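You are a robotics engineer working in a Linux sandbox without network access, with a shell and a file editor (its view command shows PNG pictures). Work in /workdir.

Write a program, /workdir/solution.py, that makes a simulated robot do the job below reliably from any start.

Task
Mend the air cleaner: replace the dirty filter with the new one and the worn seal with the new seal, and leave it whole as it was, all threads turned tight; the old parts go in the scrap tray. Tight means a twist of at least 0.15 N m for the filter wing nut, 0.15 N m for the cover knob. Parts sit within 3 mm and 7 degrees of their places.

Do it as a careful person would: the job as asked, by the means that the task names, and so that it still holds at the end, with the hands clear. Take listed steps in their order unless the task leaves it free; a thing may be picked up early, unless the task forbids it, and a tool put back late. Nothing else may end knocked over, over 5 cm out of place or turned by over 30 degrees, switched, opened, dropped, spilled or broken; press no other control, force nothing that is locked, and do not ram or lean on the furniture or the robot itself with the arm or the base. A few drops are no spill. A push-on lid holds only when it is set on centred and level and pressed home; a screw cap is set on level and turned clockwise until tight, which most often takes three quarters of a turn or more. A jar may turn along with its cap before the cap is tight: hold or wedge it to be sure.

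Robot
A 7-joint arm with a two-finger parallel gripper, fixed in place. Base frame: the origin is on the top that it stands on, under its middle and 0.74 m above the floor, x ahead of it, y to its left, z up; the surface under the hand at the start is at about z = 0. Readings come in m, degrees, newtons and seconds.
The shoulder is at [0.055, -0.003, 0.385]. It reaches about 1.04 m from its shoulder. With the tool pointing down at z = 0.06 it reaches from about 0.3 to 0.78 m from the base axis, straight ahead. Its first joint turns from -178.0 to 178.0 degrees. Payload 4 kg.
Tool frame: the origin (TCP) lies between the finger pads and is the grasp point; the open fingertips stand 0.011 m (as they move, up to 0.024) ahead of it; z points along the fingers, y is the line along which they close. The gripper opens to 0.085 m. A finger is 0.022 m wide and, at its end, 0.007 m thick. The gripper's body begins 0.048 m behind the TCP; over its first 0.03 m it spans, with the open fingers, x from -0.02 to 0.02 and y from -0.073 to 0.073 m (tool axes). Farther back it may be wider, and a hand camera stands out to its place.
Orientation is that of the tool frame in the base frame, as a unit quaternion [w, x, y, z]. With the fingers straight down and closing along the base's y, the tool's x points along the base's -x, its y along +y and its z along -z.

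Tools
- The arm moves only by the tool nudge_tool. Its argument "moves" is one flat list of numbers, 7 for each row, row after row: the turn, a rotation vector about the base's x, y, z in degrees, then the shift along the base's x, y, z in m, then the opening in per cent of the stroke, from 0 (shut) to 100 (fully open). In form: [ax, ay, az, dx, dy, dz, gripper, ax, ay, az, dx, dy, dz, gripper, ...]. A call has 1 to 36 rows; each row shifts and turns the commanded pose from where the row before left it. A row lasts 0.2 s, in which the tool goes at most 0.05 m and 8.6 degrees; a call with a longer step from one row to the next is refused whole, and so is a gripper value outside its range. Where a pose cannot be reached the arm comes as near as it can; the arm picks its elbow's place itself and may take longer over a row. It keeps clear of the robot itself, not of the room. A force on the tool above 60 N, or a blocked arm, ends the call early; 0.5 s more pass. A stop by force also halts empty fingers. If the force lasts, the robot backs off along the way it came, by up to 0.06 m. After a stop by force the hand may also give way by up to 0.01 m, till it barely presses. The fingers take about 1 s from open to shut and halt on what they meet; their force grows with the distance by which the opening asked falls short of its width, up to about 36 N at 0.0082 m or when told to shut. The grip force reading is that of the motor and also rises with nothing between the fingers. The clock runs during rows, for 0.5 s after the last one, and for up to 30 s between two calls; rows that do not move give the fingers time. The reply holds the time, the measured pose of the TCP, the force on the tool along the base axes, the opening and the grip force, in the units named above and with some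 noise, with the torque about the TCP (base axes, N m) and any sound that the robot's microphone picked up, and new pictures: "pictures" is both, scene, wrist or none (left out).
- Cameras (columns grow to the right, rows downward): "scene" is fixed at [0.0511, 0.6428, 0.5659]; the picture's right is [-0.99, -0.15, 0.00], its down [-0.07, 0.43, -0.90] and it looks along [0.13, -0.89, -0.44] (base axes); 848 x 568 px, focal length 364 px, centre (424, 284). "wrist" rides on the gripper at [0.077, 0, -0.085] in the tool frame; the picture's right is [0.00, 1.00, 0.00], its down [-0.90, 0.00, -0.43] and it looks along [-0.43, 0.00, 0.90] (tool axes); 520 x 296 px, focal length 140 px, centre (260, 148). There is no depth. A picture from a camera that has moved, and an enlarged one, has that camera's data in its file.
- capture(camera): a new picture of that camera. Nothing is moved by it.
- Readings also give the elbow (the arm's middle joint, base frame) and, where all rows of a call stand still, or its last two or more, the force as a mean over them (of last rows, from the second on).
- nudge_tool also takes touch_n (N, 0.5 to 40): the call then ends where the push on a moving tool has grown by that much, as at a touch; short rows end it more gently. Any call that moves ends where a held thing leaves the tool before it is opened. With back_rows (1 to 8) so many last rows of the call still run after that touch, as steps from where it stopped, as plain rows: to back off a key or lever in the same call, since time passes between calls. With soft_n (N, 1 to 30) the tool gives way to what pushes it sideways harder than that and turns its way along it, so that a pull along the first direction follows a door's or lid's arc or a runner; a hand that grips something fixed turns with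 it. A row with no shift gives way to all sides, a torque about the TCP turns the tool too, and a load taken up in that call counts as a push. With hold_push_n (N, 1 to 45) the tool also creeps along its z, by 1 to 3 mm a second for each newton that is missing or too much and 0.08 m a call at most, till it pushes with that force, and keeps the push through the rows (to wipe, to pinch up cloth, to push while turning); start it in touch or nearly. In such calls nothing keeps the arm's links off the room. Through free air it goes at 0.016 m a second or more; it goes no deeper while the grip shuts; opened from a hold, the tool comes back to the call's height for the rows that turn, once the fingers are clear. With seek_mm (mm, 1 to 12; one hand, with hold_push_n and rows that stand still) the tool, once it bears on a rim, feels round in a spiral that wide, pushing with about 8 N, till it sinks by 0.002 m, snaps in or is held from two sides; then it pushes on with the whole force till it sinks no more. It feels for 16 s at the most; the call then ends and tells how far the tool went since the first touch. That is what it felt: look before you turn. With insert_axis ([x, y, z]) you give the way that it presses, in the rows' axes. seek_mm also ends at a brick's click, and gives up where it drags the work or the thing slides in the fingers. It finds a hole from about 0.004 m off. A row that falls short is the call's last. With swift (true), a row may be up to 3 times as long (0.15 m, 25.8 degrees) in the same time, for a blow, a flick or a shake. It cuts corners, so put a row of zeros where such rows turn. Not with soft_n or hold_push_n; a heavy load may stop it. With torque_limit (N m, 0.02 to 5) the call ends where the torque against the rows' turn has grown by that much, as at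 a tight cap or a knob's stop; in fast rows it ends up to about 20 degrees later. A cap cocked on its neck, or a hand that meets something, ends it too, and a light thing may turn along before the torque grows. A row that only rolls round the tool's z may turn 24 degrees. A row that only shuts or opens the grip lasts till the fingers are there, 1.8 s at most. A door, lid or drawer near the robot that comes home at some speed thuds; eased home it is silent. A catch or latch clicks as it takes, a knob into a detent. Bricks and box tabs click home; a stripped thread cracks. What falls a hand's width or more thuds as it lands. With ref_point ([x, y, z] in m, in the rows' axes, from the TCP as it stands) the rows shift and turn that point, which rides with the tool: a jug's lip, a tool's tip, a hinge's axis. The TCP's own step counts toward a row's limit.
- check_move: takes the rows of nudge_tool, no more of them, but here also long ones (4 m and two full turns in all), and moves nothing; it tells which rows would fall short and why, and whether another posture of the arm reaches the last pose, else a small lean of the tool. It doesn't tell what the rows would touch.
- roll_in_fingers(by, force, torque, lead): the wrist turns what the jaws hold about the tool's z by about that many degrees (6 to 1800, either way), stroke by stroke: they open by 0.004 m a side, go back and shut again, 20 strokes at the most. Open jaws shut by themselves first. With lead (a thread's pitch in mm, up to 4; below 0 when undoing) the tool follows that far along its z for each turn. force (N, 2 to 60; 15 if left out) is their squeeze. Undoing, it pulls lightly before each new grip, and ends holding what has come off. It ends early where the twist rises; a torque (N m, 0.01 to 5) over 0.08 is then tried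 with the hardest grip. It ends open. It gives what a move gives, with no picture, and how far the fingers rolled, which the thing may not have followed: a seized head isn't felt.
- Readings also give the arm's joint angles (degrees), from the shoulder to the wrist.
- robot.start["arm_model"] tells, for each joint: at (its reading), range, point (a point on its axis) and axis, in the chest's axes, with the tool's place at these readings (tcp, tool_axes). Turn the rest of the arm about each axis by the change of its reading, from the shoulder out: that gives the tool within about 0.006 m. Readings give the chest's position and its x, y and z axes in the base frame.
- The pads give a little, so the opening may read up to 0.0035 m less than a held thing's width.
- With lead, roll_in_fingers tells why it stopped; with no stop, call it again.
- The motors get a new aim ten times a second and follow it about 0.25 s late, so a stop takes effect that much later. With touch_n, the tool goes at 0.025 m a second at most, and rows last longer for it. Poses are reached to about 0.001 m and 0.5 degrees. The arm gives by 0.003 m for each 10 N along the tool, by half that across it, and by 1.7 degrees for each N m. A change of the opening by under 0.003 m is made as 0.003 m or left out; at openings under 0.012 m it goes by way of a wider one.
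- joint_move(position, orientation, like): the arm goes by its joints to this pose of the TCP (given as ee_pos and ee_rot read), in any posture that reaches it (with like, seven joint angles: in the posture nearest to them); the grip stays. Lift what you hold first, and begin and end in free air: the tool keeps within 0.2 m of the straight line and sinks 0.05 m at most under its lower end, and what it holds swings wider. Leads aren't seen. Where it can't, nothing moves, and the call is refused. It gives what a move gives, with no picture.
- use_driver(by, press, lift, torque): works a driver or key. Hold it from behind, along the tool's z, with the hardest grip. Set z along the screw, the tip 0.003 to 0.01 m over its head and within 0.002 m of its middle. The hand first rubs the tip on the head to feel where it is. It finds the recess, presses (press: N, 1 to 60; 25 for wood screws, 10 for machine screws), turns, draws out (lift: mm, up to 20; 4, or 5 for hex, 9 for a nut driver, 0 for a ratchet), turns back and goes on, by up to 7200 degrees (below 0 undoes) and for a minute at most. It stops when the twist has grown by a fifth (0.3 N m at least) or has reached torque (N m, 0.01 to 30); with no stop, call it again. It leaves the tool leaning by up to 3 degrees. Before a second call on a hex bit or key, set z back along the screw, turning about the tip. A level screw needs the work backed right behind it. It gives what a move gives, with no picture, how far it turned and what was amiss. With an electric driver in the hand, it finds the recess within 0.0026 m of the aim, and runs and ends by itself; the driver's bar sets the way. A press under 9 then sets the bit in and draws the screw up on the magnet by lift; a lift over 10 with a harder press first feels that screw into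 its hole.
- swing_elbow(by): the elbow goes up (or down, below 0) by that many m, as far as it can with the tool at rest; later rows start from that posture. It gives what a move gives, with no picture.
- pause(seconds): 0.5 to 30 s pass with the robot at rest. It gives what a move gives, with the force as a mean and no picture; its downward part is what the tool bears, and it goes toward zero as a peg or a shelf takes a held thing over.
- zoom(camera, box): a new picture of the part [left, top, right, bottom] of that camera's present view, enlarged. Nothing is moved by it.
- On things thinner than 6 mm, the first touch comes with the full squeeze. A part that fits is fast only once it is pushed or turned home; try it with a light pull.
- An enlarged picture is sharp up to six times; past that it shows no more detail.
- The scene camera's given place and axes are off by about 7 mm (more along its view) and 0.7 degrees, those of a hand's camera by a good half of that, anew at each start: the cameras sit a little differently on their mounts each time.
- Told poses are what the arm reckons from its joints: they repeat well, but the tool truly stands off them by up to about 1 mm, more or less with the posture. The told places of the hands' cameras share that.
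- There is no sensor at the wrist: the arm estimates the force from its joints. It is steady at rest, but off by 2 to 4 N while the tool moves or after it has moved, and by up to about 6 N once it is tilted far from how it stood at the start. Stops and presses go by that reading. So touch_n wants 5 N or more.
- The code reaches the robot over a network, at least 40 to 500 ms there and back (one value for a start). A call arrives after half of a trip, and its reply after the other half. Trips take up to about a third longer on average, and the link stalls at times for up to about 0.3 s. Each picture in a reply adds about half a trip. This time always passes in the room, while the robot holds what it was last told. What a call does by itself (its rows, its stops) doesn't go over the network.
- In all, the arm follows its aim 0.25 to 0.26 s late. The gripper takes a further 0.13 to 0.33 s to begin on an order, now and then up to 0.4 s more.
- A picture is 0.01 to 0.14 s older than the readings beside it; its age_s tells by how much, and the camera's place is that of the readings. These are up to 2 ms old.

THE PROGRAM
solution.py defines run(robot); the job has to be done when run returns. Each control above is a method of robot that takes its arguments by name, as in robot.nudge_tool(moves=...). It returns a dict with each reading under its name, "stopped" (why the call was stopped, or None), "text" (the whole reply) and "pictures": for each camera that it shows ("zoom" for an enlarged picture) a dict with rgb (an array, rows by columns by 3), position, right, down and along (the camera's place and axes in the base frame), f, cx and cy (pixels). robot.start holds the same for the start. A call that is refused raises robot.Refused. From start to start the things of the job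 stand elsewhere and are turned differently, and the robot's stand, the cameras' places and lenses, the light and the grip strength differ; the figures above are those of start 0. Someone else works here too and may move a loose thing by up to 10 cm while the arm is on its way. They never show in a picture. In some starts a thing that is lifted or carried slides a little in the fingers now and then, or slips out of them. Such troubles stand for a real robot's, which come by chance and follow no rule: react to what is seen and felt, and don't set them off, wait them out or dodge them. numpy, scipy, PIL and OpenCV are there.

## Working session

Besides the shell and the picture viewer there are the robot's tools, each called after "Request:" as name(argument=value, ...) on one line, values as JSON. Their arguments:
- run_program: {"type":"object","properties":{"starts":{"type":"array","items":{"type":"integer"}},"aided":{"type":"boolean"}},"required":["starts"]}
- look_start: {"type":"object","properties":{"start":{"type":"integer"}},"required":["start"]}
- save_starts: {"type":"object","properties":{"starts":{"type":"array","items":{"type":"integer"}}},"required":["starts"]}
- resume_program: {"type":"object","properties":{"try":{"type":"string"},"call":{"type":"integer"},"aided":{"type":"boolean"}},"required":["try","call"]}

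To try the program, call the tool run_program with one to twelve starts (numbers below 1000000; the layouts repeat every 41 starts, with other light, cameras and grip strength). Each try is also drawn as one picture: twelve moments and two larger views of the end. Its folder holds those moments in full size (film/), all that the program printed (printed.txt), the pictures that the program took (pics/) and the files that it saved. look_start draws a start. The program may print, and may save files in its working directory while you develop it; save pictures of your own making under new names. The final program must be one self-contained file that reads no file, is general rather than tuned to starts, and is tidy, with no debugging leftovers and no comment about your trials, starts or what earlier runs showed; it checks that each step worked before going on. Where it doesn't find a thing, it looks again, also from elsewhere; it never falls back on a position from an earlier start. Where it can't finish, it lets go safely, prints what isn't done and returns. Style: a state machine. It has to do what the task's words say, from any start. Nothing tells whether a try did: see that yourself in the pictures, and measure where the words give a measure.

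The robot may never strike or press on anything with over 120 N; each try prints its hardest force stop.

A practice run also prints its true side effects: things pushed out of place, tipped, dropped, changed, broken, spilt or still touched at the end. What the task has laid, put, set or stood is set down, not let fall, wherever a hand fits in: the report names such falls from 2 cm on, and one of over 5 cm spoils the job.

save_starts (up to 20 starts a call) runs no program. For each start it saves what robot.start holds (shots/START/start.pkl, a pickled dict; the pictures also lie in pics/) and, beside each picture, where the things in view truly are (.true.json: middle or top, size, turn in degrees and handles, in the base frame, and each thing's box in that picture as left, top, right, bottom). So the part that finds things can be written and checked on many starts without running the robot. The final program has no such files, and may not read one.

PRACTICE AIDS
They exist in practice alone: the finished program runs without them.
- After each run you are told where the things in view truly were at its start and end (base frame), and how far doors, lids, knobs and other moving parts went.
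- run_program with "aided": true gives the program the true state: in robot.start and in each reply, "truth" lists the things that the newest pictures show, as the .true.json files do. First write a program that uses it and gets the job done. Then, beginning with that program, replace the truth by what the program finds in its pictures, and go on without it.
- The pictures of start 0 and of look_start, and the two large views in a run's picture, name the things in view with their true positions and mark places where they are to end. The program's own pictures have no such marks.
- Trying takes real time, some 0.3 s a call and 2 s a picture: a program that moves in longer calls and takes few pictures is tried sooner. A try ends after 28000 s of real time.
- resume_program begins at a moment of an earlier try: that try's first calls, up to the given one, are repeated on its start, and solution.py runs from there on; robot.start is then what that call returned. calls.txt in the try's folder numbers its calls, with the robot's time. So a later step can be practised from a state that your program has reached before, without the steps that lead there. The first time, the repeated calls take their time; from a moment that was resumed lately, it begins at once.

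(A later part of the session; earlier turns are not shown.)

```bash
cd /workdir && cat src/c_vision.py
```

```text
# ---------------------------------------------------------------------------------------------
# Seeing
# ---------------------------------------------------------------------------------------------

def sample(image, pixels):
    """Interpolate an image at an array of (column, row) places; zero outside it."""
    pixels = (pixels - 0.5).astype(np.float32)
    return cv2.remap(image, pixels[..., 0], pixels[..., 1], cv2.INTER_LINEAR)


def ramp(value, low, high):
    return np.clip((value - low) / (high - low), 0, 1)


def band(value, limits, soft=0.06):
    return ramp(value, limits[0] - soft, limits[0] + soft) * ramp(value, limits[1] + soft, limits[1] - soft)


def told_camera(picture):
    axes = np.stack([picture["right"], picture["down"], picture["along"]], 1)
    return Pose(np.array(picture["position"]), Rotation.from_matrix(axes).as_matrix())


class View:
    """A picture with its camera.  A wrist view also knows the hand and which pixels that hides."""

    def __init__(self, picture, hand=None, seat=None, width=None):
        self.rgb = cv2.GaussianBlur(picture["rgb"].astype(np.float32), (0, 0), 0.7)
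        self.focal, self.centre = picture["f"], np.array([picture["cx"], picture["cy"]])
        self.camera, self.hand, self.width = told_camera(picture), hand, width
        self.clear = np.ones(self.rgb.shape[:2], np.float32)
        logs = np.log(self.rgb + 6)
        self.light = logs.mean(-1)
        self.red_green, self.green_blue = logs[..., 0] - logs[..., 1], logs[..., 1] - logs[..., 2]
        if hand is not None:
            self.reseat(seat)

    def reseat(self, seat):
        """Put the camera at this pose on the hand, and hide nothing but the hand."""
        self.camera = self.hand @ seat
        self.clear[:] = 1
        for ranges in finger_boxes(self.width):
            self.hide(self.hand.apply(box(*ranges)))

    def hide(self, points):
        corners = cv2.convexHull(np.clip(self.project(points), -3000, 3000).astype(np.int32))
        cv2.fillConvexPoly(self.clear, corners, 0)
        cv2.polylines(self.clear, [corners], True, 0, 5)

    def without(self, solids):
        """This view with these things hidden."""
        view = copy.copy(self)
        view.clear = self.clear.copy()
        for solid in solids:
            if solid.top < self.camera.p[2] - 0.02:
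                view.hide(solid.corners(0.002))
        return view

    def project(self, points):
        local = (points - self.camera.p) @ self.camera.R
        return self.centre + self.focal * local[..., :2] / np.maximum(local[..., 2:], 1e-3)

    def pixel_size(self, point):
        return max((point - self.camera.p) @ self.camera.R[:, 2], 0.02) / self.focal

    def tinted(self, part):
        tint = self.rgb @ np.float32(part.tint)
        return tint * 300 / (self.rgb.sum(-1) + 18) if part.shiny else tint

    def coloured_like(self, part):
        hue = band(self.red_green, part.hue[0]) * band(self.green_blue, part.hue[1])
        return np.maximum(hue, ramp(self.rgb[..., :2].min(-1), 205, 230) * part.shiny).astype(np.float32)

    def dark(self):
        return ramp(self.light - np.median(self.light), -0.3, -0.6)

    def bench_top(self):
        """How much each pixel looks like the bare bench, the bluest broad surface within reach."""
        blue = cv2.GaussianBlur(-self.red_green - self.green_blue, (0, 0), 0.8)
        spots = self.project(np.array([[polar(angle, radius, 0) for angle in range(-110, 111, 2)]
                                       for radius in np.arange(0.2, 0.85, 0.02)]))
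        seen = sample(self.clear, spots) > 0.99
        if seen.sum() < 50:
            return np.zeros_like(blue)
        blues, lights = sample(blue, spots)[seen], sample(self.light, spots)[seen]
        level = np.median(blues[blues > np.percentile(blues, 92) - 0.12])
        light = np.median(lights[blues > level - 0.1])
        return (band(blue - level, (-0.16, 0.3), 0.04) * ramp(self.light - light, 0.65, 0.5)
                * self.clear).astype(np.float32)


class Grid:
    """Square cells over a stretch of the bench; arrays on it are indexed [y, x]."""

    def __init__(self, middle, half, step):
        self.step = step
        self.xs, self.ys = (m + np.arange(-h, h + step / 2, step) for m, h in
                            zip(middle[:2], np.broadcast_to(half, 2)))
        self.x, self.y = np.meshgrid(self.xs, self.ys)

    def points(self, z=0.0):
        return np.stack([self.x, self.y, np.full(self.x.shape, z)], -1)

    def distance(self, point):
        return np.hypot(self.x - point[0], self.y - point[1])

    def pixels(self, points):
        return (points[..., :2] - (self.xs[0], self.ys[0])) / self.step + 0.5

    def best(self, score):
        cell = np.unravel_index(np.argmax(score), score.shape)
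        return np.array([self.x[cell], self.y[cell], 0.0]), float(score[cell])


def mean_over(kernel, values, valid):
    """Mean of the valid values under a kernel at every cell, and the share that was valid."""
    kernel = kernel.astype(np.float32) / kernel.sum()
    share = cv2.filter2D(valid, -1, kernel, borderType=cv2.BORDER_CONSTANT)
    total = cv2.filter2D(values * valid, -1, kernel, borderType=cv2.BORDER_CONSTANT)
    return total / np.maximum(share, 0.05), share


def contrast(view, likeness, part, grid, support):
    """For each cell, how much more alike the pixels on a part there are than those around; NaN where unseen."""
    inner, outer, z = part.patch
    margin = PLATE_RADIUS if part is PAN else part.radius * 1.1
    reach = Grid((0, 0), math.ceil(margin * 1.5 / grid.step) * grid.step, grid.step).distance((0, 0))
    pixels = view.project(grid.points(support + z))
    colour, valid = sample(likeness, pixels), sample(view.clear, pixels)
    inside, share = mean_over((reach >= inner) & (reach <= outer), colour, valid)
    around, _ = mean_over((reach >= margin) & (reach <= margin * 1.5), colour, valid)
    return np.where(share > 0.6, inside - around, np.nan)


def agreed(scores):
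    """Per cell the mean of the two best views, so that a hidden view does no harm."""
    ranked = -np.sort(-np.array(scores), axis=0)
    best = np.nan_to_num(ranked[0], nan=-1.0)
    if len(scores) == 1:
        return best
    return (best + np.where(np.isnan(ranked[1]), 0.6 * best, ranked[1])) / 2


def outline(view, part, pose, spacing=5):
    """Points on the part's visible edges (own frame), with the picture direction of falling tint."""
    eye = pose.inverse().apply(view.camera.p)
    hulls, points, normals = [], [np.zeros((0, 3))], [np.zeros((0, 2))]
    for piece in part.pieces:
        pixels = view.project(pose.apply(piece))
        order = cv2.convexHull(pixels.astype(np.float32), returnPoints=False)[:, 0]
        hulls.append((piece[order], pixels[order]))

    def uncovered(found, skip=None):
        pixels = view.project(pose.apply(found))
        keep = np.ones(len(found), bool)
        for index, (_, hull) in enumerate(hulls):
            if index != skip:
                contour = hull.astype(np.float32)
                keep &= [cv2.pointPolygonTest(contour, tuple(map(float, p)), True) < -1.5 for p in pixels]
        return keep

    for index, (corners, pixels) in enumerate(hulls):
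        sides = np.roll(pixels, -1, 0) - pixels
        lengths = np.linalg.norm(sides, axis=1) + 1e-9
        ends = np.cumsum(lengths)
        along = np.arange(spacing / 2, ends[-1], spacing)
        side = np.searchsorted(ends, along)
        share = (1 - (ends[side] - along) / lengths[side])[:, None]
        found = corners[side] * (1 - share) + np.roll(corners, -1, 0)[side] * share
        normal = sides[side][:, ::-1] * (1, -1) / lengths[side][:, None]
        normal *= np.sign(np.sum((pixels[side] - pixels.mean(0)) * normal, 1))[:, None]
        keep = uncovered(found, index) if len(found) else np.zeros(0, bool)
        points.append(found[keep])
        normals.append(normal[keep])
    for radius, z, sign in part.rings:
        count = int(np.clip(2 * np.pi * radius / view.pixel_size(pose.p) / spacing, 12, 120))
        found = circle(radius, z, count)
        pixels = view.project(pose.apply(found))
        normal = (np.roll(pixels, -1, 0) - np.roll(pixels, 1, 0))[:, ::-1] * (1, -1)
        normal *= sign * np.sign(np.sum((pixels - pixels.mean(0)) * normal, 1))[:, None]
        normal /= np.linalg.norm(normal, axis=1, keepdims=True) + 1e-9
        # A bore's wall shows only where it faces the camera, its dark depth only where it does not.
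        facing = np.sum((found - eye)[:, :2] * found[:, :2], 1) / radius / abs(eye[2] - z)
        keep = facing > 0.05 if part is PAN else (facing < 0.05) | (radius < 0.01)
        points.append(found[keep])
        normals.append(normal[keep])
    points, normals = np.vstack(points), np.vstack(normals)
    if len(points):
        keep = sample(view.clear, view.project(pose.apply(points))[None])[0] > 0.99
        points, normals = points[keep], normals[keep]
    return points, normals


def trace(view, part, pose, reach):
    """Find the picture's edges within `reach` (m) of the part's outline.

    Returns the model points, the pixels found for them, their normals and which ones are sharp.
    """
    points, normals = outline(view, part, pose)
    if not len(points):
        return points, normals, normals, np.zeros(0, bool)
    pixels = view.project(pose.apply(points))
    span = max(2.0, reach / view.pixel_size(pose.apply(UP * part.height)))
    steps = np.arange(-span - 1, span + 1.01, 0.5)
    places = pixels[:, None] + normals[:, None] * steps[:, None]
    profile = sample(view.tinted(part), places)
    valid = sample(view.clear, places) > 0.99
    fall = (profile[:, :-4] - profile[:, 4:]) * (valid[:, :-4] & valid[:, 4:])
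    steps = steps[2:-2]
    peak = np.clip(np.argmax(fall * (1 - 0.4 * (steps / span) ** 2), 1), 1, len(steps) - 2)
    before, top, after = (fall[np.arange(len(peak)), peak + k] for k in (-1, 0, 1))
    offset = steps[peak] + 0.25 * np.clip((before - after) / np.minimum(before - 2 * top + after, -1e-6), -2, 2)
    sharp = (top > 3.5) & (top >= before) & (top >= after)
    return points, pixels + normals * offset[:, None], normals, sharp


def misfit(view, pose, traced):
    """Distances (mm) from the outline at this pose to the traced edges."""
    points, pixels, normals, sharp = traced
    error = np.sum((view.project(pose.apply(points)) - pixels) * normals, 1)
    return (error * view.pixel_size(pose.apply(points.mean(0))) * 1000)[sharp] if len(points) else error


def fit_outline(view, part, place, spreads, reach):
    """Adjust the numbers that `place` turns into a pose until the outline lies on the picture's edges.

    `spreads` says how far from zero each number is likely to be.  Returns the numbers and the share
    of the outline that the picture bears out.
    """
    spreads = np.array(spreads, float)
    scaled = np.zeros(len(spreads))
    for stage in (reach, reach / 2, reach / 4, 0.001, 0.001):
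        traced = trace(view, part, place(scaled * spreads), stage)
        if traced[3].sum() < 10:
            return scaled * spreads, 0.0
        scaled = least_squares(lambda x: np.r_[misfit(view, place(x * spreads), traced), 0.3 * x], scaled,
                               loss="cauchy", f_scale=max(0.25, stage * 200), max_nfev=25).x
    pose = place(scaled * spreads)
    traced = trace(view, part, pose, 0.002)
    close = abs(misfit(view, pose, traced)) < max(0.5, 700 * view.pixel_size(pose.p))
    return scaled * spreads, close.sum() / max(len(traced[3]), 25)


def best_overlay(view, part, poses, shifts):
    """The pose and the shift, of those given, that lay the outline best on the picture's edges."""
    step = np.linalg.norm(shifts[1] - shifts[0]) / view.pixel_size(poses[0].p)
    tint = cv2.GaussianBlur(view.tinted(part), (0, 0), max(0.8, 0.5 * step))
    fall = -np.dstack([cv2.Sobel(tint, -1, 1, 0), cv2.Sobel(tint, -1, 0, 1)]) / 8
    fall *= (view.clear / np.sqrt((fall ** 2).sum(-1) + (4 / max(2, step)) ** 2))[..., None]
    best = -1.0, poses[0], shifts[0]
    for pose in poses:
        points, normals = outline(view, part, pose, spacing=8)
        if len(points) >= 10:
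            agreement = (sample(fall, view.project(pose.apply(points) + shifts[:, None])) * normals).sum(-1)
            scores = (np.maximum(agreement, 0) ** 3).mean(1)
            if scores.max() > best[0]:
                best = scores.max(), pose, shifts[scores.argmax()]
    return best[1:]


def turns_of(part, pose):
    """The poses that a part which is not round could be in, turned about its own axis."""
    turns = np.arange(-part.period / 2, part.period / 2, 5) if part.period else [0]
    return [pose @ Pose(np.zeros(3), rot_z(turn)) for turn in turns]


def has_colour(view, part, pose):
    inner, outer, z = part.patch
    pixels = view.project(pose.apply(circle((inner + outer) / 2, z)))[None]
    seen = sample(view.clear, pixels)
    return (sample(view.coloured_like(part), pixels) * seen).sum() > 0.3 * seen.sum() > 0


def measure_standing(view, part, near, within):
    """Pose of a part that stands upright at the height of `near`, and how sure that is (0 to 1)."""
    step = max(0.001, within / 20)
    shifts = Grid((0, 0), within, step).points().reshape(-1, 3)
    guess, shift = best_overlay(view, part, turns_of(part, Pose(near)), shifts)

    def place(x):
        return Pose(near + shift + (x[0], x[1], 0), guess.R @ rot_z(x[2]))

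    numbers, sure = fit_outline(view, part, place, (0.005, 0.005, 8), 0.002 + step)
    return place(numbers), sure * has_colour(view, part, place(numbers))


def measure_fallen(view, part, places, within):
    """Pose of a part that lies anyhow near one of these places, and how sure that is (0 to 1)."""
    shape, step = whole(part), within / 20
    shifts = Grid((0, 0), within, step).points().reshape(-1, 3)
    middle = Pose(UP * part.height / 2)

    def fit(model, guess, freedom):
        def place(x):
            turn = rot_z(x[5]) @ guess.R @ Rotation.from_rotvec([*x[3:5], x[6]], degrees=True).as_matrix()
            return Pose((guess @ middle).p + (x[0], x[1], max(x[2], -0.001)), turn) @ middle.inverse()

        spreads = (0.005, 0.005, 0.008 * freedom, 15 * freedom, 15 * freedom, 15, 10)
        numbers, sure = fit_outline(view, model, place, spreads, 0.002 + step)
        return place(numbers), sure * has_colour(view, part, place(numbers)), model

    found = []
    for place in places:
        found.append((*measure_standing(view, part, place, within), part))
        for tilt in part.tilts:
            poses = [resting(part, place, heading, tilt) for heading in range(0, 360, 10)]
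            guess, shift = best_overlay(view, shape, poses, shifts)
            found.append(fit(shape, guess.moved(shift), 0.001))
    lying = max(found, key=lambda result: result[1])
    if lying[1] > 0.6:
        return lying[:2]
    propped = max((fit(model, pose, 1) for pose, _, model in found), key=lambda result: result[1])
    return (propped if propped[1] > lying[1] + 0.2 else lying)[:2]


def measure_held(view, part, expected, fresh):
    """Pose in the tool frame of the part between the pads, and how sure that is (0 to 1).

    One picture tells depth poorly, so only one thing is let vary at a time: a part may be a little off
    centre in a fresh grip, it may slide along the fingers, and it may, least likely, swing between them.
    """
    hand, pivot, model = view.hand, expected.apply(waist(part)), part
    if part.squeeze:
        squash = (1, min(1, view.width / part.grip_width), 1)
        model = dataclasses.replace(part, pieces=(part.pieces[0] * squash,))
    poses = [hand @ expected @ Pose(np.zeros(3), rot_z(turn)) for turn in range(-25, 26, 5) if part.period or not turn]

    def fit(axis, low, high, swing):
        slides = np.arange(low, high + 0.0005, 0.001)[:, None] * np.eye(3)[axis]
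        guess, shift = best_overlay(view, model, poses, slides @ hand.R.T)

        def in_hand(x):
            slide = shift @ hand.R + x[0] * np.eye(3)[axis] + (0, x[1], 0)
            return (Pose(pivot + slide, rot_y(x[2] * swing)) @ Pose(-pivot) @ hand.inverse() @ guess
                    @ Pose(np.zeros(3), rot_z(x[3] * bool(part.period))))

        numbers, sure = fit_outline(view, model, lambda x: hand @ in_hand(x), (0.003, 0.0005, 3, 8), 0.0025)
        return in_hand(numbers), sure * has_colour(view, part, hand @ in_hand(numbers))

    if fresh:
        held, sure = fit(0, -0.001, 0.001, False)
        if sure > 0.5 and np.linalg.norm(held.p - expected.p) < 0.0017:
            return held, sure
    slid = fit(2, -0.004, 0.012, False)
    if slid[1] > 0.5 or part.lead:
        return slid
    swung = fit(2, -0.004, 0.012, True)
    return swung if swung[1] > slid[1] + 0.2 else slid


def calibrate_seat(views, seat, spot):
    """Find the wrist camera's true seat, and the cover's place, from several views of the cover."""
    spreads = np.array([0.004] * 3 + [0.006] * 3 + [0.03] * 2)
    scaled = np.zeros(8)

    def apply(x):
        shift, turn, slide = np.split(x * spreads, (3, 6))
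        trial = seat @ Pose(shift, Rotation.from_rotvec(turn).as_matrix())
        for view in views:
            view.camera = view.hand @ trial
        return trial, Pose(spot + (*slide, 0))

    def errors(x, traced):
        pose = apply(x)[1]
        return np.concatenate([misfit(view, pose, edges) for view, edges in zip(views, traced)] + [x])

    for reach in (0.016, 0.008, 0.004, 0.0015, 0.001):
        traced = [trace(view, COVER, apply(scaled)[1], reach) for view in views]
        scaled = least_squares(errors, scaled, args=(traced,), loss="cauchy", f_scale=max(0.4, reach * 200)).x
    seat, pose = apply(scaled)
    sure = min(np.sum(abs(misfit(view, pose, edges)) < 0.6) / max(len(edges[3]), 25)
               for view, edges in zip(views, traced))
    return seat, pose.p, sure


def tray_match(views, grid, last=None):
    """Best (pose, score) for the tray: a patch of its size that is not bench, with bench around it."""
    pixels = [view.project(grid.points(TRAY_HEIGHT / 2)) for view in views]
    valid = sum(sample(view.clear, uv) for view, uv in zip(views, pixels))
    bench = sum(sample(view.bench_top(), uv) for view, uv in zip(views, pixels)) / np.maximum(valid, 1e-3)
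    valid = np.minimum(valid, 1)
    cells = Grid((0, 0), math.ceil(0.16 / grid.step) * grid.step, grid.step).points()
    best = Pose(np.zeros(3)), -1.0
    for yaw in range(0, 180, 3):
        beyond = (abs((cells @ rot_z(yaw))[..., :2]) - TRAY_SIZE / 2).max(-1)
        inside, share = mean_over(beyond < -0.004, bench, valid)
        around, rim = mean_over((beyond > 0.004) & (beyond < 0.03), bench, valid)
        moved = 0 if last is None else ramp(grid.distance(last), 0.015, 0.03)
        spot, score = grid.best(np.where((share > 0.45) & (rim > 0.35), around - inside - 0.15 * moved, -1))
        if score > best[1]:
            best = Pose(spot, rot_z(yaw)), score
    return best
```

```bash
cd /workdir && cat src/d_bench.py src/e_arm.py
```

```text
# ---------------------------------------------------------------------------------------------
# The work place
# ---------------------------------------------------------------------------------------------

@dataclasses.dataclass
class Solid:
    """An upright prism from the bench to `top`: a rectangle with these half sides, grown by a radius."""
    pose: Pose
    top: float
    radius: float = 0.0
    half: tuple = (0.0, 0.0)
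    wall: float = math.inf    # how thick it is, if hollow

    @classmethod
    def of(cls, part, pose):
        middle, points = pose.apply(UP * part.height / 2), pose.apply(envelope(part))
        return cls(Pose(middle), points[:, 2].max(), max(apart(point, middle) for point in points))

    def beside(self, points):
        local = abs((points - self.pose.p) @ self.pose.R)[..., :2] - self.half
        outside = np.linalg.norm(np.maximum(local, 0), axis=-1) + np.minimum(local.max(-1), 0) - self.radius
        return np.maximum(outside, -outside - self.wall)

    def distance(self, points):
        beside, above = self.beside(points), points[..., 2] - self.top
        return np.where((beside > 0) & (above > 0), np.hypot(beside, above), np.maximum(beside, above))

    def corners(self, margin=0.0):
        (x, y), ring = self.half, circle(self.radius + margin, 0, 16)
        corners = box((-x, x), (-y, y), (0, self.top))[:, None] + ring
        return Pose(at_height(self.pose.p, 0), self.pose.R).apply(corners.reshape(-1, 3))


ROBOT_STAND = [Solid(Pose(np.array([0.0225, 0.0425, 0])), 0.10, half=(0.1025, 0.1675)),
               Solid(Pose(SHOULDER), 0.30, 0.055), Solid(Pose(np.array([-0.05, 0.17, 0])), 0.30, 0.04)]


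def arm_posture(hand):
    """The wrist and the elbow (kept up) for this tool pose, and the degrees left to a joint's limit."""
    wrist = hand.p - WRIST_TO_TCP * hand.R[:, 2]
    span = np.linalg.norm(wrist - SHOULDER)
    cosine = (span ** 2 - UPPER_ARM ** 2 - FOREARM ** 2) / (2 * UPPER_ARM * FOREARM)
    bend = math.acos(min(1.0, max(-1.0, cosine)))
    tilt = (math.atan2(apart(wrist, SHOULDER), wrist[2] - SHOULDER[2])
            - math.atan2(FOREARM * math.sin(bend), UPPER_ARM + FOREARM * math.cos(bend)))
    upper_arm = rot_z(bearing(wrist)) @ rot_y(math.degrees(tilt))
    forearm = upper_arm @ rot_y(math.degrees(bend))[:, 2]
    flex = math.acos(min(1.0, forearm @ hand.R[:, 2]))
    margin = min(145 - math.degrees(bend), 117 - math.degrees(flex), 112 - abs(bearing(wrist)),
                 (UPPER_ARM + FOREARM - span) * 600)
    return wrist, SHOULDER + UPPER_ARM * upper_arm[:, 2], margin


@functools.cache
def hand_points(width):
    """Points all over the hand, in the tool frame."""
    return np.vstack([box(*(np.linspace(low, high, 2 + int(abs(high - low) / 0.035)) for low, high in ranges))
                      for ranges in finger_boxes(width) + WRIST_BOXES])


class Bench:
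    """Where things are, and how much room they leave."""

    LEVELS = np.arange(0, 0.40, 0.01)
    TALLEST = 0.28
    BLOCKED = 100

    def __init__(self):
        self.grid = Grid((0.25, 0), (0.9, 1.05), 0.01)
        self.stud, self.plate_yaw = None, 0
        self.tray = None
        self.stack = [WORN_SEAL, DIRTY_FILTER, NUT, COVER, KNOB]
        self.loose = {}
        self.bare = np.ones(self.grid.x.shape, np.float32)
        self.room = np.ones((len(self.LEVELS), *self.grid.x.shape))

    def parts(self, without=()):
        """The parts whose places are known; `without` names some, or PAN for all on the stud, to leave out."""
        found = [Solid.of(part, pose) for part, pose in self.loose.items() if part not in without]
        for part in self.stack if self.stud is not None and PAN not in without else ():
            found.append(Solid(Pose(self.stud), part.seat + part.height, part.radius))
            if part is COVER:
                found[-1:] = [Solid(Pose(self.stud), part.seat + COVER_SHOULDER, part.radius),
                              Solid(Pose(self.stud), part.seat + part.height, part.grip_width / 2)]
        return found

    def solids(self, without=()):
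        """All known things; `without` names parts, PAN (the whole cleaner) or Goal.TRAY to leave out."""
        found = ROBOT_STAND + self.parts(without)
        if self.stud is not None and PAN not in without:
            middle = Pose(self.stud)
            found += [self.plate(self.plate_yaw), Solid(middle, COVER.seat, PAN.radius),
                      Solid(middle, PAN.height, PAN.radius, wall=0.003),
                      Solid(middle, SPIGOT_TOP, SPIGOT_RADIUS), Solid(middle, STUD_TIP, 0.006)]
        if self.tray is not None and Goal.TRAY not in without:
            found += [self.tray_floor(), Solid(self.tray, TRAY_HEIGHT, half=TRAY_SIZE / 2, wall=TRAY_WALL)]
        return found

    def plate(self, yaw):
        return Solid(Pose(self.stud, rot_z(yaw)), PLATE_HEIGHT, 0.005, PLATE_SIZE / 2)

    def tray_floor(self):
        return Solid(self.tray, TRAY_FLOOR, half=TRAY_SIZE / 2)

    def in_tray(self, point):
        return self.tray_floor().beside(point) < -TRAY_WALL

    def stands_free(self, part):
        return part in self.loose and self.loose[part].tilt < 8 and self.loose[part].p[2] < 0.003

    def lies_in_tray(self, part):
        return part in self.loose and self.in_tray(self.loose[part].apply(UP * part.height / 2))

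    def supports(self, part, place):
        """The heights of all that a part could be lying on near this place."""
        cells = Grid(place, 0.02, 0.005).points()
        tops = np.max([solid.top * (solid.beside(cells) < 0) for solid in self.solids((part,))], 0)
        levels, counts = np.unique(tops, return_counts=True)
        return levels[counts >= 8]

    def chart_bare(self, views):
        """Map the bare bench: all that some view shows as such."""
        seen = np.max([sample(view.bench_top(), view.project(self.grid.points())) for view in views], axis=0)
        self.bare = ndimage.binary_opening(seen > 0.6, iterations=2).astype(np.float32)
        cells = self.grid.points()
        self.plate_yaw = min(range(0, 180, 3), key=lambda yaw: np.sum(
            seen * ramp(self.plate(yaw).beside(cells), 0.02, -0.02)))

    def known(self):
        """The map of the bare bench, with what the job's own things stand on."""
        if self.tray is None:
            return self.bare
        cells, own = self.grid.points(), self.solids()[len(ROBOT_STAND):]
        return np.maximum(self.bare, np.min([solid.beside(cells) for solid in own], 0) < 0.02)

    def chart_room(self, views):
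        """Map the distance to unknown things, which fill all space that no line of sight has crossed."""
        free = np.zeros(self.room.shape, bool)
        for view in views:
            backdrop = view.bench_top()
            for solid in ROBOT_STAND[:1] + self.solids()[len(ROBOT_STAND):]:
                corners = np.clip(view.project(solid.corners(0.015)), -3000, 3000).astype(np.int32)
                cv2.fillConvexPoly(backdrop, cv2.convexHull(corners), 1)
            backdrop = cv2.morphologyEx(backdrop * view.clear, cv2.MORPH_OPEN, np.ones((5, 5)))
            free |= np.array([sample(backdrop, view.project(self.grid.points(z))) > 0.5 for z in self.LEVELS])
        free[self.LEVELS > self.TALLEST] = True
        filled = np.logical_and.accumulate(~ndimage.binary_opening(free, np.ones((3, 1, 1))), axis=0)
        filled &= ndimage.binary_opening(filled[2])
        self.room = (ndimage.distance_transform_edt(~filled) - ndimage.distance_transform_edt(filled)) * 0.01

    def awkwardness(self, hand, points, solids):
        """Zero for a tool pose with ample reach and room for these points of it; over 4 for a bad one."""
        wrist, elbow, margin = arm_posture(hand)
        forearm = np.linspace(wrist, elbow, 6)[:4, None] + box(*[(-0.035, 0.035)] * 3)
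        points = np.vstack([hand.apply(points), *forearm])
        cells = np.c_[points[:, 2] / 0.01, self.grid.pixels(points)[:, ::-1] - 0.5]
        unknown = ndimage.map_coordinates(self.room, cells.T, order=1, mode="nearest").min()
        known = min(solid.distance(points).min() for solid in solids)
        return (5 * max(0, 1 - margin / 12) ** 2 + 5 * max(0, 1 - known / 0.02) ** 2
                + 2 * float(np.clip(1 - unknown / 0.04, 0, 2)) ** 2 + self.BLOCKED * (known < 0.001 or margin < -3))

    def likelihood(self, part, views, near=None):
        """A grid, and how likely the part is on each cell: by its colour and the bare bench around it."""
        step = max(0.0025, part.radius / 8)
        grid = Grid((0.25, 0), (0.9, 1.05), step) if near is None else Grid(near, 0.25, step)
        cells, whole_cleaner = self.grid.pixels(grid.points()), part is PAN or part in self.stack
        support = part.seat if whole_cleaner else 0.0
        others = self.parts((part, PAN) if whole_cleaner else (part,))
        score = agreed([contrast(view.without(others), view.coloured_like(part) * (view.dark() if part.dark else 1),
                                 part, grid, support) for view in views])
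        reach = Grid((0, 0), 0.16, 0.01).distance((0, 0)) - (PLATE_RADIUS if whole_cleaner else part.radius)
        around, _ = mean_over((reach > 0.015) & (reach < 0.05), self.known(), np.ones_like(self.bare))
        score *= 0.4 + 0.6 * ramp(sample(around, cells), 0.2, 0.7)
        if self.tray is not None and not whole_cleaner:
            strays = [contrast(view.without(self.solids((part,))), 1 - view.bench_top(), part, grid, 0) for view in views]
            score += np.maximum(agreed(strays), 0) * sample(self.bare, cells)
        return grid, np.where(abs(grid.distance(SHOULDER) - 0.58) < 0.46, score, -1)

    def spot(self, part, views):
        """The most likely place of a part, and its score."""
        grid, score = self.likelihood(part, views)
        return grid.best(score)

    def parking(self, part, rejected=()):
        """Good places to set a part aside: near the cleaner, with room all round and out of the way."""
        cells = self.grid.points()
        room = ndimage.distance_transform_edt(self.bare) * self.grid.step
        for solid in self.solids((part,)):
            room = np.minimum(room, solid.beside(cells))
        for other, pose in self.loose.items():
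            if other in (NEW_SEAL, NEW_FILTER) and part is COVER:
                lane = Pose(pose.p, rot_z(bearing(pose.p))) @ Pose(np.array([-0.08, 0, 0]))
                room = np.minimum(room, Solid(lane, 0, half=(0.08, 0.02)).beside(cells))
        for place in rejected:
            room = np.minimum(room, self.grid.distance(place))
        reach = self.grid.distance(SHOULDER)
        score = (np.minimum(room - part.radius, 0.075) - 0.06 * self.grid.distance(self.stud)
                 - np.maximum(0, abs(reach - 0.47) - 0.14))
        score[abs(np.arctan2(self.grid.y, self.grid.x - SHOULDER[0])) > math.radians(98)] = -1
        places = []
        for _ in range(4):
            places.append(self.grid.best(score)[0])
            score[self.grid.distance(places[-1]) < 0.03] = -1
        return places

    def tray_places(self, part):
        """Free places for a part in the tray; the first part leaves room for the second."""
        x, y = TRAY_SIZE / 2 - TRAY_WALL - part.radius - 0.011
        places = self.tray.apply(box(np.linspace(-x, x, 5), (-y, 0, y), (TRAY_FLOOR,)))
        others = [pose.p for other, pose in self.loose.items() if other is not part and self.in_tray(pose.p)]
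        if not others:
            return [place for place in places if apart(place, self.tray.p) >= x - 0.001]
        return [place for place in places if all(apart(place, other) > 0.062 for other in others)]


# ---------------------------------------------------------------------------------------------
# Moving
# ---------------------------------------------------------------------------------------------

FAST, CARRY, GENTLE, SLOW, CREEP = 0.04, 0.02, 0.01, 0.003, 0.001    # metres a row
SURVEY_HEIGHT = 0.42    # well over all that stands on the bench


def turn_between(a, b):
    return Rotation.from_matrix(b.R @ a.R.T).as_rotvec(degrees=True)


def straight(start, end):
    turn = turn_between(start, end)
    return lambda s: Pose(start.p + s * (end.p - start.p),
                          Rotation.from_rotvec(s * turn, degrees=True).as_matrix() @ start.R)


def swings(start, end, roll):
    """Ways between two tool poses on which the wrist goes round the shoulder and unwinds `roll`.

    The hand changes its heading only while it hangs straight down, which keeps the wrist from flipping.
    """
    def coordinates(pose, roll):
        wrist = pose.p - WRIST_TO_TCP * pose.R[:, 2]
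        angle = bearing(wrist)
        return np.array([angle, apart(wrist, SHOULDER), pose.p[2],
                         roll + wrap(pose.yaw - angle - roll), lean_of(pose)])

    def way(first, last, s):
        angle, radius, z, turn, lean = first + s * (last - first)
        axes = tool_axes(angle + turn, lean)
        return Pose(at_height(polar(angle, radius, 0) + WRIST_TO_TCP * axes[:, 2], z), axes)

    first, last = coordinates(start, roll), coordinates(end, 0)
    knots = [first, last]
    if abs(first[3] - last[3]) > 10:
        knots[1:1] = [np.r_[(2 * near + far)[:3] / 3, near[3], 0]
                      for near, far in ((first, last), (last, first)) if abs(near[4]) > 10]
    return [functools.partial(way, *pair) for pair in zip(knots, knots[1:])]


class Arm:
    """The robot's controls.  Rows add to the commanded pose, so that is tracked as `aim`."""

    def __init__(self, robot):
        self.robot, self.reading = robot, robot.start
        self.aim, self.opening = self.pose, STROKE
        self.lens = robot.start["pictures"]["wrist"]
        self.seat = self.pose.inverse() @ told_camera(self.lens)

    @property
    def pose(self):
        w, *xyz = self.reading["ee_rot"]
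        return Pose(np.array(self.reading["ee_pos"]), Rotation.from_quat([*xyz, w]).as_matrix())

    @property
    def width(self):
        return self.reading["width"]

    @property
    def twist(self):
        return self.reading["torque"][2]

    @property
    def roll(self):
        return self.reading["joint angles"][4] + self.reading["joint angles"][6]

    @property
    def wrist_reversed(self):
        return self.reading["joint angles"][5] < 0

    def rows(self, poses):
        """Rows through these poses, rounded so that the robot takes them as they are, and their end."""
        values, end = [], self.aim
        for pose in poses:
            turn, shift = turn_between(end, pose).round(1), (pose.p - end.p).round(4)
            values += [*turn.tolist(), *shift.tolist(), 100 * self.opening / STROKE]
            end = Pose(end.p + shift, Rotation.from_rotvec(turn, degrees=True).as_matrix() @ end.R)
        return values, end

    def follow(self, poses, **guard):
        """One row to each pose.  True if the guard (a touch or a torque) ended the move."""
        moves, end = self.rows(poses)
        self.reading = self.robot.nudge_tool(moves=moves, **guard)
        stopped = self.reading["stopped"] or next((key for key in self.reading if "out of reach" in key), None)
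        self.aim = self.pose if stopped else end
        if stopped and not (guard and "asked" in stopped):
            raise Setback(stopped)
        return bool(stopped)

    def glide(self, way, pace, **guard):
        """Follow way(0) to way(1) with a soft start and end.  True if the guard ended the move."""
        marks = [way(s) for s in np.linspace(0, 1, 13)]
        length = 12 * max(max(np.linalg.norm(b.p - a.p) / pace,
                              np.linalg.norm(turn_between(a, b)) / min(7.5, 300 * pace))
                          for a, b in zip(marks, marks[1:]))
        if length * pace < 0.0003:
            return False
        calls = math.ceil(length / 34)
        count = math.ceil(length / calls) + 2
        steps = np.minimum(3, np.minimum(np.arange(count), np.arange(count)[::-1]) + 1)
        return any(self.follow([way((call + share) / calls) for share in np.cumsum(steps) / steps.sum()], **guard)
                   for call in range(calls))

    def go(self, target, pace, **guard):
        return self.glide(straight(self.aim, target), pace, **guard)

    def settle(self, target, pace=GENTLE):
        """Go to a pose in free air and take out what the readings show to be left."""
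        self.go(target, pace)
        error = max(np.linalg.norm(self.pose.p - target.p) * 1000, np.linalg.norm(turn_between(self.pose, target)))
        if error > 5:
            raise Setback("something is in the hand's way")
        if error > 0.7:
            self.aim = straight(self.aim, self.pose)(1 if error > 1.5 else 0.5)
            self.go(target, GENTLE)

    def feel(self, target, pace, force=6):
        """Go straight towards a pose.  True if something stopped the tool twice at the same place."""
        stop = None
        while self.go(target, pace if stop is None else min(pace, 0.002), touch_n=force):
            if stop is not None and np.linalg.norm(self.pose.p - stop) < 0.0012:
                return True
            stop = self.pose.p
        return False

    def let_up(self, target):
        """End a push with the fingertips, which the robot may report as a thing leaving the tool."""
        with contextlib.suppress(Setback):
            self.go(target, SLOW)
        self.go(target, SLOW)

    def seek(self):
        """Feel round for a hole, pressing down."""
        self.reading = self.robot.nudge_tool(moves=self.rows([self.aim] * 3)[0], hold_push_n=8, seek_mm=3,
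                                             insert_axis=[0, 0, -1])
        self.aim = self.pose

    def grip(self, opening):
        """Open or shut the fingers; asked twice, since a soft thing's give can end the call."""
        self.opening = min(opening, STROKE)
        try:
            self.follow([self.aim])
        except Setback:
            self.follow([self.aim])

    def raise_elbow(self):
        if abs(self.reading["joint angles"][2]) > 35:
            self.reading = self.robot.swing_elbow(by=0.3)

    def reset_posture(self):
        """Go high and turn the joints to the posture that leaves the hand most room to roll."""
        angle = float(np.clip(bearing(self.aim.p), -70, 70))
        self.go(Pose(polar(angle, 0.45, SURVEY_HEIGHT), self.aim.R), FAST)
        x, y, z, w = Rotation.from_matrix(tool_axes(angle, 20)).as_quat().tolist()
        self.reading = self.robot.joint_move(position=self.aim.p.tolist(), orientation=[w, x, y, z],
                                             like=[angle, 10, 0, 95, 0, 55, 0])
        self.aim = self.pose

    def can_follow(self, poses):
        return "would fall short" not in self.robot.check_move(moves=self.rows(poses)[0])

    def look(self):
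        return View(self.robot.capture(camera="wrist")["pictures"]["wrist"], self.pose, self.seat, self.width)

    def look_from_scene(self):
        return View(self.robot.capture(camera="scene")["pictures"]["scene"])

    def close_up(self, point, half):
        """An enlarged wrist view that reaches `half` above and below a point."""
        x, y, depth = (self.pose @ self.seat).inverse().apply(point)
        size = np.array(self.lens["rgb"].shape[1::-1])
        reach = size / size[1] * np.clip(self.lens["f"] * half / depth, 25, size[1] / 2)
        middle = np.array([self.lens["cx"], self.lens["cy"]]) + self.lens["f"] * np.array([x, y]) / depth
        middle = np.clip(middle, reach, size - reach)
        reply = self.robot.zoom(camera="wrist", box=[int(edge) for edge in (*(middle - reach), *(middle + reach))])
        return View(reply["pictures"]["zoom"], self.pose, self.seat, self.width)
```

```bash
cd /workdir && sed -n 1,400p src/f_job.py
```

```text
# ---------------------------------------------------------------------------------------------
# The job
# ---------------------------------------------------------------------------------------------

class Goal(Enum):
    ASIDE = "set aside"
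    TRAY = "put in the scrap tray"
    STUD = "fitted"


class State(Enum):
    SURVEY = auto()         # map the bench and find the things
    CHOOSE = auto()         # pick the state that brings the present step on
    UNSCREW = auto()
    LIFT_OFF = auto()       # draw a part off the stud
    PICK_UP = auto()        # take an upright part from the bench
    SET_DOWN = auto()
    FIT = auto()            # put a part on the stud
    PRESS = auto()
    TIGHTEN = auto()
    CHECK = auto()          # look whether the part is where it belongs
    RECOVER = auto()        # after a setback
    FIND = auto()           # look for a part that fell or was moved
    RESCUE = auto()         # take a part that lies tipped, perched or hemmed in
    LAY_ASIDE = auto()      # put it on a free place, as upright as can be
    WITHDRAW = auto()
    DONE = auto()


STEPS = ((KNOB, Goal.ASIDE), (COVER, Goal.ASIDE), (NUT, Goal.ASIDE),
         (DIRTY_FILTER, Goal.TRAY), (WORN_SEAL, Goal.TRAY),
         (NEW_SEAL, Goal.STUD), (NEW_FILTER, Goal.STUD), (NUT, Goal.STUD), (COVER, Goal.STUD), (KNOB, Goal.STUD))

PATIENCE = 24           # setbacks and rescues that the whole job may have
SURE = 0.42             # share of an outline that a picture has to bear out
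PASSING_HEIGHT = 0.165  # nothing of the hand or its load travels lower
LEANS = (-35, 55)       # how far the hand can lean close over the bench
TIGHT = 0.28            # N m: the 0.15 asked for, and the error of the reading
GIVE = 1.7              # degrees that the arm gives for each N m
PRESS_OPENING = 0.02


def righting_lean(grip):
    """The lean of the hand that holds a part most nearly upright, with the tool at `grip` on it."""
    return math.degrees(math.atan2(grip.R[2, 0], -grip.R[2, 2]))


class Job:
    def __init__(self, robot):
        self.arm, self.bench = Arm(robot), Bench()
        self.steps = list(STEPS)
        self.patience, self.trouble = PATIENCE, None
        self.setbacks = 0       # of the present step
        self.grip = None        # the tool's pose in the frame of the part that it holds
        self.held_width = 0.0
        self.last_place = None  # of a part that is lost
        self.wound = 0.0        # how far the part being tightened has been turned

    @property
    def part(self):
        return self.steps[0][0]

    @property
    def goal(self):
        return self.steps[0][1]

    def run(self):
        state = State.SURVEY
        while state is not State.DONE:
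            try:
                state = getattr(self, state.name.lower())()
            except (Setback, self.arm.robot.Refused) as trouble:
                self.setbacks, self.patience, self.trouble = self.setbacks + 1, self.patience - 1, trouble
                state = (State.DONE if state is State.WITHDRAW else
                         State.RECOVER if self.patience > 0 else State.WITHDRAW)
        for part, goal in self.steps:
            print(f"Not done: the {part.name} is not {goal.value}.")
        print(f"Stopped by: {self.trouble}" if self.steps else "The air cleaner is mended.")

    def next_step(self):
        self.steps.pop(0)
        self.setbacks, self.wound = 0, 0.0
        return State.CHOOSE

    def lose(self, place):
        """Note that the part is no longer known to be anywhere."""
        if self.part in self.bench.stack:
            self.bench.stack.remove(self.part)
        self.bench.loose.pop(self.part, None)
        self.grip, self.last_place = None, at_height(place, 0)

    # -- Getting about ------------------------------------------------------------------------

    def bulk(self):
        """Points on the hand and on what it holds, in the tool frame."""
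        if self.grip is None:
            return hand_points(self.arm.opening)
        return np.vstack([hand_points(round(self.held_width + 0.015, 3)),
                          self.grip.inverse().apply(envelope(self.part))])

    def lowest(self, hand):
        """How far the hand and its load reach below the TCP."""
        return -(self.bulk() @ hand.R[2]).min()

    def route(self, target):
        """Ways up, across and down towards a tool pose, at the least height that leaves ample room."""
        start, points, solids = self.arm.aim, self.bulk(), self.bench.solids()
        floor = PASSING_HEIGHT + max(self.lowest(start), self.lowest(target))
        routes = []
        for height in floor + np.arange(0, 0.25, 0.04):
            first, last, low = (Pose(at_height(pose.p, max(pose.p[2], z)), pose.R)
                                for pose, z in ((start, height), (target, height), (target, floor)))
            across = swings(first, last, self.arm.roll)
            cost = max(self.bench.awkwardness(way(s), points, solids)
                       for way in across for s in np.linspace(0, 1, 12 // len(across) + 1))
            routes.append((cost + 4 * height, [straight(start, first), *across, straight(last, low)]))
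            if cost < 0.1:
                break
        return min(routes, key=lambda route: route[0])[1]

    def travel(self, target):
        arm = self.arm
        if apart(arm.aim.p, target.p) > 0.02 or np.linalg.norm(turn_between(arm.aim, target)) > 10:
            self.cross(target)
            if arm.wrist_reversed and lean_of(target) < 10 and self.grip is None:
                arm.reset_posture()
                self.cross(target)
            arm.raise_elbow()
        arm.settle(target)

    def cross(self, target):
        for way in self.route(target):
            self.arm.glide(way, FAST if self.grip is None else CARRY)

    def easiest(self, options):
        """Of (cost, tool pose) options the cheapest that the arm can get to."""
        ranked = sorted((option for option in options if option[0] < Bench.BLOCKED), key=lambda option: option[0])
        for _, hand in ranked[:3] + ranked[3:24:2]:
            if self.arm.can_follow([way(s) for way in self.route(hand) for s in np.linspace(1 / 6, 1, 6)] + [hand]):
                return hand
        raise Setback("no pose of the hand reaches the place")

    def grasps(self, grip, places, without, yaws=None):
        """(cost, tool pose) for each heading in which the tool can stand at `grip` over one of these places."""
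        points, options = self.bulk(), []
        for place in places:
            solids = [solid for solid in self.bench.solids(without) if solid.top > place[2] + 0.005]
            heading = bearing(place)
            for turn in np.arange(-150, 151, 15) if yaws is None else wrap(yaws - heading):
                hand = Pose(place, rot_z(heading + turn)) @ grip
                cost = max(self.bench.awkwardness(hand.moved(UP * lift), points, solids) for lift in (0, 0.05, 0.12))
                options.append((cost + (turn / 150) ** 2 + 0.1 * abs(wrap(hand.yaw - self.arm.aim.yaw)) / 180, hand))
        return options

    def square_to(self, pose):
        """The headings in which the pads lie flat on a part, or None if any will do."""
        return pose.yaw + np.arange(0, 360, self.part.period) if self.part.period else None

    def best_grip(self, source, without, targets, target_without):
        """The grip that suits both taking the part from one place and leaving it at one of the others."""
        best = None
        for rank, lean in enumerate(self.part.leans):
            grip = grip_on(self.part, lean)
            cost = 0.15 * rank + sum(
                min(cost for cost, _ in self.grasps(grip, places, left_out))
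                for places, left_out in (([source], without), (targets, target_without)))
            if best is None or cost < best[0]:
                best = cost, grip
            if cost < 0.15 * (rank + 1):
                break
        return best[1]

    def peek(self, point, distance=0.0):
        """Bring the camera over a point, clear of what the hand holds."""
        points, solids, options = self.bulk(), self.bench.solids(), []
        for lean, turn in itertools.product((0, 15, 30, 45), range(-150, 151, 30)):
            axes = tool_axes(bearing(point) + turn, lean)
            height = max(PASSING_HEIGHT + self.lowest(Pose(point, axes)), distance)
            eye = axes @ (self.arm.seat.p + (0.012 if self.grip and self.part is COVER else -0.01, 0, 0))
            sight = tool_axes(bearing(point) + turn, 0.6 * lean)[:, 2]
            hand = Pose(point + sight * (height + eye[2] - point[2]) / sight[2] - eye, axes)
            options.append((self.bench.awkwardness(hand, points, solids) + lean / 30 + (turn / 150) ** 2, hand))
        self.travel(self.easiest(options))

    # -- Finding things -----------------------------------------------------------------------

    def overview(self, angle, radius, lean):
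        angle = np.clip(angle, -92, 92)
        self.travel(Pose(polar(angle, radius, SURVEY_HEIGHT), tool_axes(angle, lean)))
        return self.arm.look()

    def look_round(self, point):
        """Views of a point's wider surroundings from four sides, and from the scene camera."""
        angle, far = bearing(point), np.clip(apart(point, SHOULDER) + 0.05, 0.52, 0.62)
        return [self.overview(*where) for where in ((angle, 0.36, 10), (angle - 30, 0.42, 15),
                                                    (angle, far, 28), (angle + 30, 0.42, 15))]

    def sweep(self):
        """Views of the whole bench."""
        side = 1 if bearing(self.arm.pose.p) > 0 else -1
        return [self.overview(side * angle, 0.45, 18) for angle in range(90, -91, -30)]

    def calibrate(self, spot):
        """Look at the cover from four sides to learn how the wrist camera sits."""
        views, heading = [], bearing(spot)
        self.peek(spot, 0.30)
        spot = measure_standing(self.arm.close_up(at_height(spot, 0.09), 0.12), COVER, spot, 0.05)[0].p
        for turn, back, height in ((0, 0, 0.30), (0, 0.11, 0.22), (-90, 0, 0.20), (90, 0, 0.20)):
            axes = tool_axes(heading + turn)
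            self.travel(Pose(at_height(spot, height) - back * axes[:, 0], axes))
            views.append(self.arm.close_up(at_height(spot, 0.09), 0.075))
        seat, place, sure = calibrate_seat(views, self.arm.seat, spot)
        if sure < SURE:
            raise Setback("the cover does not look as it should")
        self.arm.seat, self.bench.stud = seat, at_height(place, 0)

    def chart(self, views, scene):
        """Find the new parts and the tray in these views and map the rest.  True if all were found."""
        bench = self.bench
        bench.loose, bench.tray = {}, None
        for view in views:
            view.reseat(self.arm.seat)
        bench.chart_bare(views)
        scores = []
        for part in (NEW_SEAL, NEW_FILTER):
            place, score = bench.spot(part, views + [scene])
            bench.loose[part] = Pose(place)
            scores.append(score)
        bench.tray, score = tray_match([view.without(bench.solids()) for view in views],
                                       Grid((0.25, 0), (0.9, 1.05), 0.008))
        bench.chart_room(views)
        return min(scores) > 0.4 and score > 0.55

    def look_down_on(self, point):
        self.peek(point, 0.32)
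        return [self.hide_load(self.arm.close_up(point, 0.25))]

    def search(self, part, near):
        """Yield ever less likely places of a part that is not where it was, looking further afield."""
        rejected = []
        for around, look in ((near, lambda: self.look_down_on(near)), (None, lambda: self.look_round(near)),
                             (None, self.sweep)):
            grid, score = self.bench.likelihood(part, look(), around)
            for _ in range(3):
                for place in rejected:
                    score[grid.distance(place) < min(part.radius + 0.015, 0.04)] = -1
                place, best = grid.best(score)
                if best > 0.25:
                    yield place
                    rejected.append(place)

    def measure_stud(self):
        """Measure where the cleaner stands, from where the hand is.  Returns the view, or None."""
        bench = self.bench
        for within in (0.02, 0.004):
            view = self.hide_load(self.arm.close_up(at_height(bench.stud, 0.06), 0.07))
            if COVER in bench.stack:
                pose, sure = measure_standing(view, COVER, at_height(bench.stud, COVER.seat), within)
            else:
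                pose, sure = measure_standing(view, PAN, bench.stud, within)
            if sure < SURE:
                return None
            shift, bench.stud = apart(pose.p, bench.stud), at_height(pose.p, 0)
            if shift < 0.008:
                return view
            self.peek(bench.stud)
        return None

    def sight_stud(self):
        """Go and see exactly where the cleaner stands, following it if it was moved."""
        shown = COVER if COVER in self.bench.stack else PAN
        last = self.bench.stud
        for place in itertools.chain([last], self.search(shown, last)):
            self.bench.stud = place
            self.peek(place)
            view = self.measure_stud()
            if view:
                return view
        self.bench.stud = last
        raise Setback("the air cleaner is not to be found")

    def on_stud(self, view):
        """The pose of the part if this view shows it on the stud, seated or resting loosely."""
        part, stud = self.part, self.bench.stud
        pose, sure = max((measure_standing(view, part, at_height(stud, level), 0.004)
                          for level in {part.seat, part.seat + part.free_run}),
                         key=lambda found: found[1] + 0.1 * (found[0].p[2] == part.seat))
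        return pose if sure > SURE and apart(pose.p, stud) < 0.006 else None

    def sight_fitted(self):
        pose = self.on_stud(self.sight_stud())
        if pose is None:
            self.lose(self.bench.stud)
            raise Setback(f"the {self.part.name} is not to be seen on the cleaner")
        return pose

    def measure_loose(self, place):
        """Measure the part that stands near this place, from where the hand is."""
        part = self.part
        view = self.arm.close_up(place + UP * part.height / 2, part.radius + 0.03)
        return measure_standing(view.without(self.bench.parts((part,))), part, place, 0.025)

    def sight_fallen(self, place):
        """Go and see how the part lies near this place.  Returns its pose, or None."""
        part = self.part
        for _ in range(2):
            self.peek(place)
            levels = self.bench.supports(part, place)
            view = self.arm.close_up(at_height(place, np.mean(levels)), part.radius + 0.04)
            pose, sure = measure_fallen(view, part, [at_height(place, level) for level in levels], 0.025)
            middle = pose.apply(UP * part.height / 2)
            if sure < SURE / 2 or apart(middle, place) < 0.012:
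                break
            place = at_height(middle, 0)
        return pose if sure > SURE else None

    def sight_tray(self):
        bench = self.bench
        self.peek(bench.tray.p, 0.25)
        for attempt in range(3):
            views = [self.arm.look()] if attempt == 0 else self.look_round(bench.tray.p)
            views = [self.hide_load(view.without(bench.solids((Goal.TRAY, DIRTY_FILTER, WORN_SEAL)))) for view in views]
            pose, score = tray_match(views, Grid(bench.tray.p, 0.25, 0.004), bench.tray.p)
            if score > 0.55 and apart(pose.p, bench.tray.p) < 0.12:
                bench.tray = pose
                return
        raise Setback("the scrap tray is not to be found")

    def hide_load(self, view):
        if self.grip is not None:
            view.hide((view.hand @ self.grip.inverse()).apply(envelope(self.part) * 1.1))
        return view

    def holding(self):
        return self.grip is not None and self.arm.width > max(self.held_width - 0.004, self.part.squeeze + 0.001)

    def check_hold(self, fresh=False):
        """Make sure that the part is in the fingers, and note how it sits there."""
        part, expected = self.part, self.grip.inverse()
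        view = self.arm.close_up(self.arm.pose.apply(expected.apply(UP * part.height * 0.7)), part.radius + 0.015)
        held, sure = measure_held(view, part, expected, fresh)
        if not self.holding() or sure < SURE / 2:
            raise Setback(f"the {part.name} does not sit in the fingers")
        if sure > SURE:
            axes = tool_axes(0, righting_lean(held.inverse()))
            self.grip = Pose(-axes @ held.p, axes)

    # -- Handling -----------------------------------------------------------------------------

    def held_at(self, place, yaw=None):
        """The tool pose that holds the part upright with its underside at this place."""
        return Pose(place, rot_z(self.arm.aim.yaw if yaw is None else yaw)) @ self.grip

    def underside(self):
        return (self.arm.pose @ self.grip.inverse()).p

    def reach_down(self, hand, clear, slack=0.003):
        """Lower the open hand round a part, feeling its way from `clear` above the pose on."""
        self.arm.settle(hand.moved(UP * clear))
        if self.arm.feel(hand, 0.005) and self.arm.pose.p[2] > hand.p[2] + slack:
            raise Setback(f"the fingers are stopped on their way round the {self.part.name}")

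    def close_on(self, grip, anyhow=False):
        arm, part = self.arm, self.part
        arm.grip(part.squeeze)
        if arm.width < part.squeeze + 0.001 or not (anyhow or abs(arm.width - part.grip_width) < 0.007):
            raise Setback(f"the fingers missed the {part.name}")
        self.grip, self.held_width = grip, arm.width

    def open_hand(self, spare=0.02):
        self.arm.grip(self.part.grip_width + spare + (0.01 if self.part is NUT else 0))
        self.grip = None

    def raised(self, height=PASSING_HEIGHT):
        """The tool pose straight above the present one at which nothing reaches below this height."""
        aim = self.arm.aim
        return aim.moved(UP * max(0, height + self.lowest(aim) - aim.p[2]))

    def rise(self, height=PASSING_HEIGHT):
        self.arm.go(self.raised(height), CARRY)

    def lifts_clear(self):
        """Lift what the hand holds, if that is not fast.  True if it came."""
        return self.holding() and self.part not in self.bench.stack and not self.arm.feel(self.raised(), 0.005, 8)

    def stroke_middle(self):
        """The heading about which the hand has most room for half turns on the stud."""
        part, stud = self.part, self.bench.stud
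        points, solids = hand_points(0.05), self.bench.solids((PAN,))

        def cost(turn):
            hands = [Pose(at_height(stud, part.seat), rot_z(bearing(stud) + turn + swing)) @ grip_on(part, 0)
                     for swing in range(-90, 91, 30)]
            return max(self.bench.awkwardness(hand, points, solids) for hand in hands) + (turn / 100) ** 2

        return bearing(stud) + min(range(-60, 61, 15), key=cost)

    def take_thread(self, middle):
```

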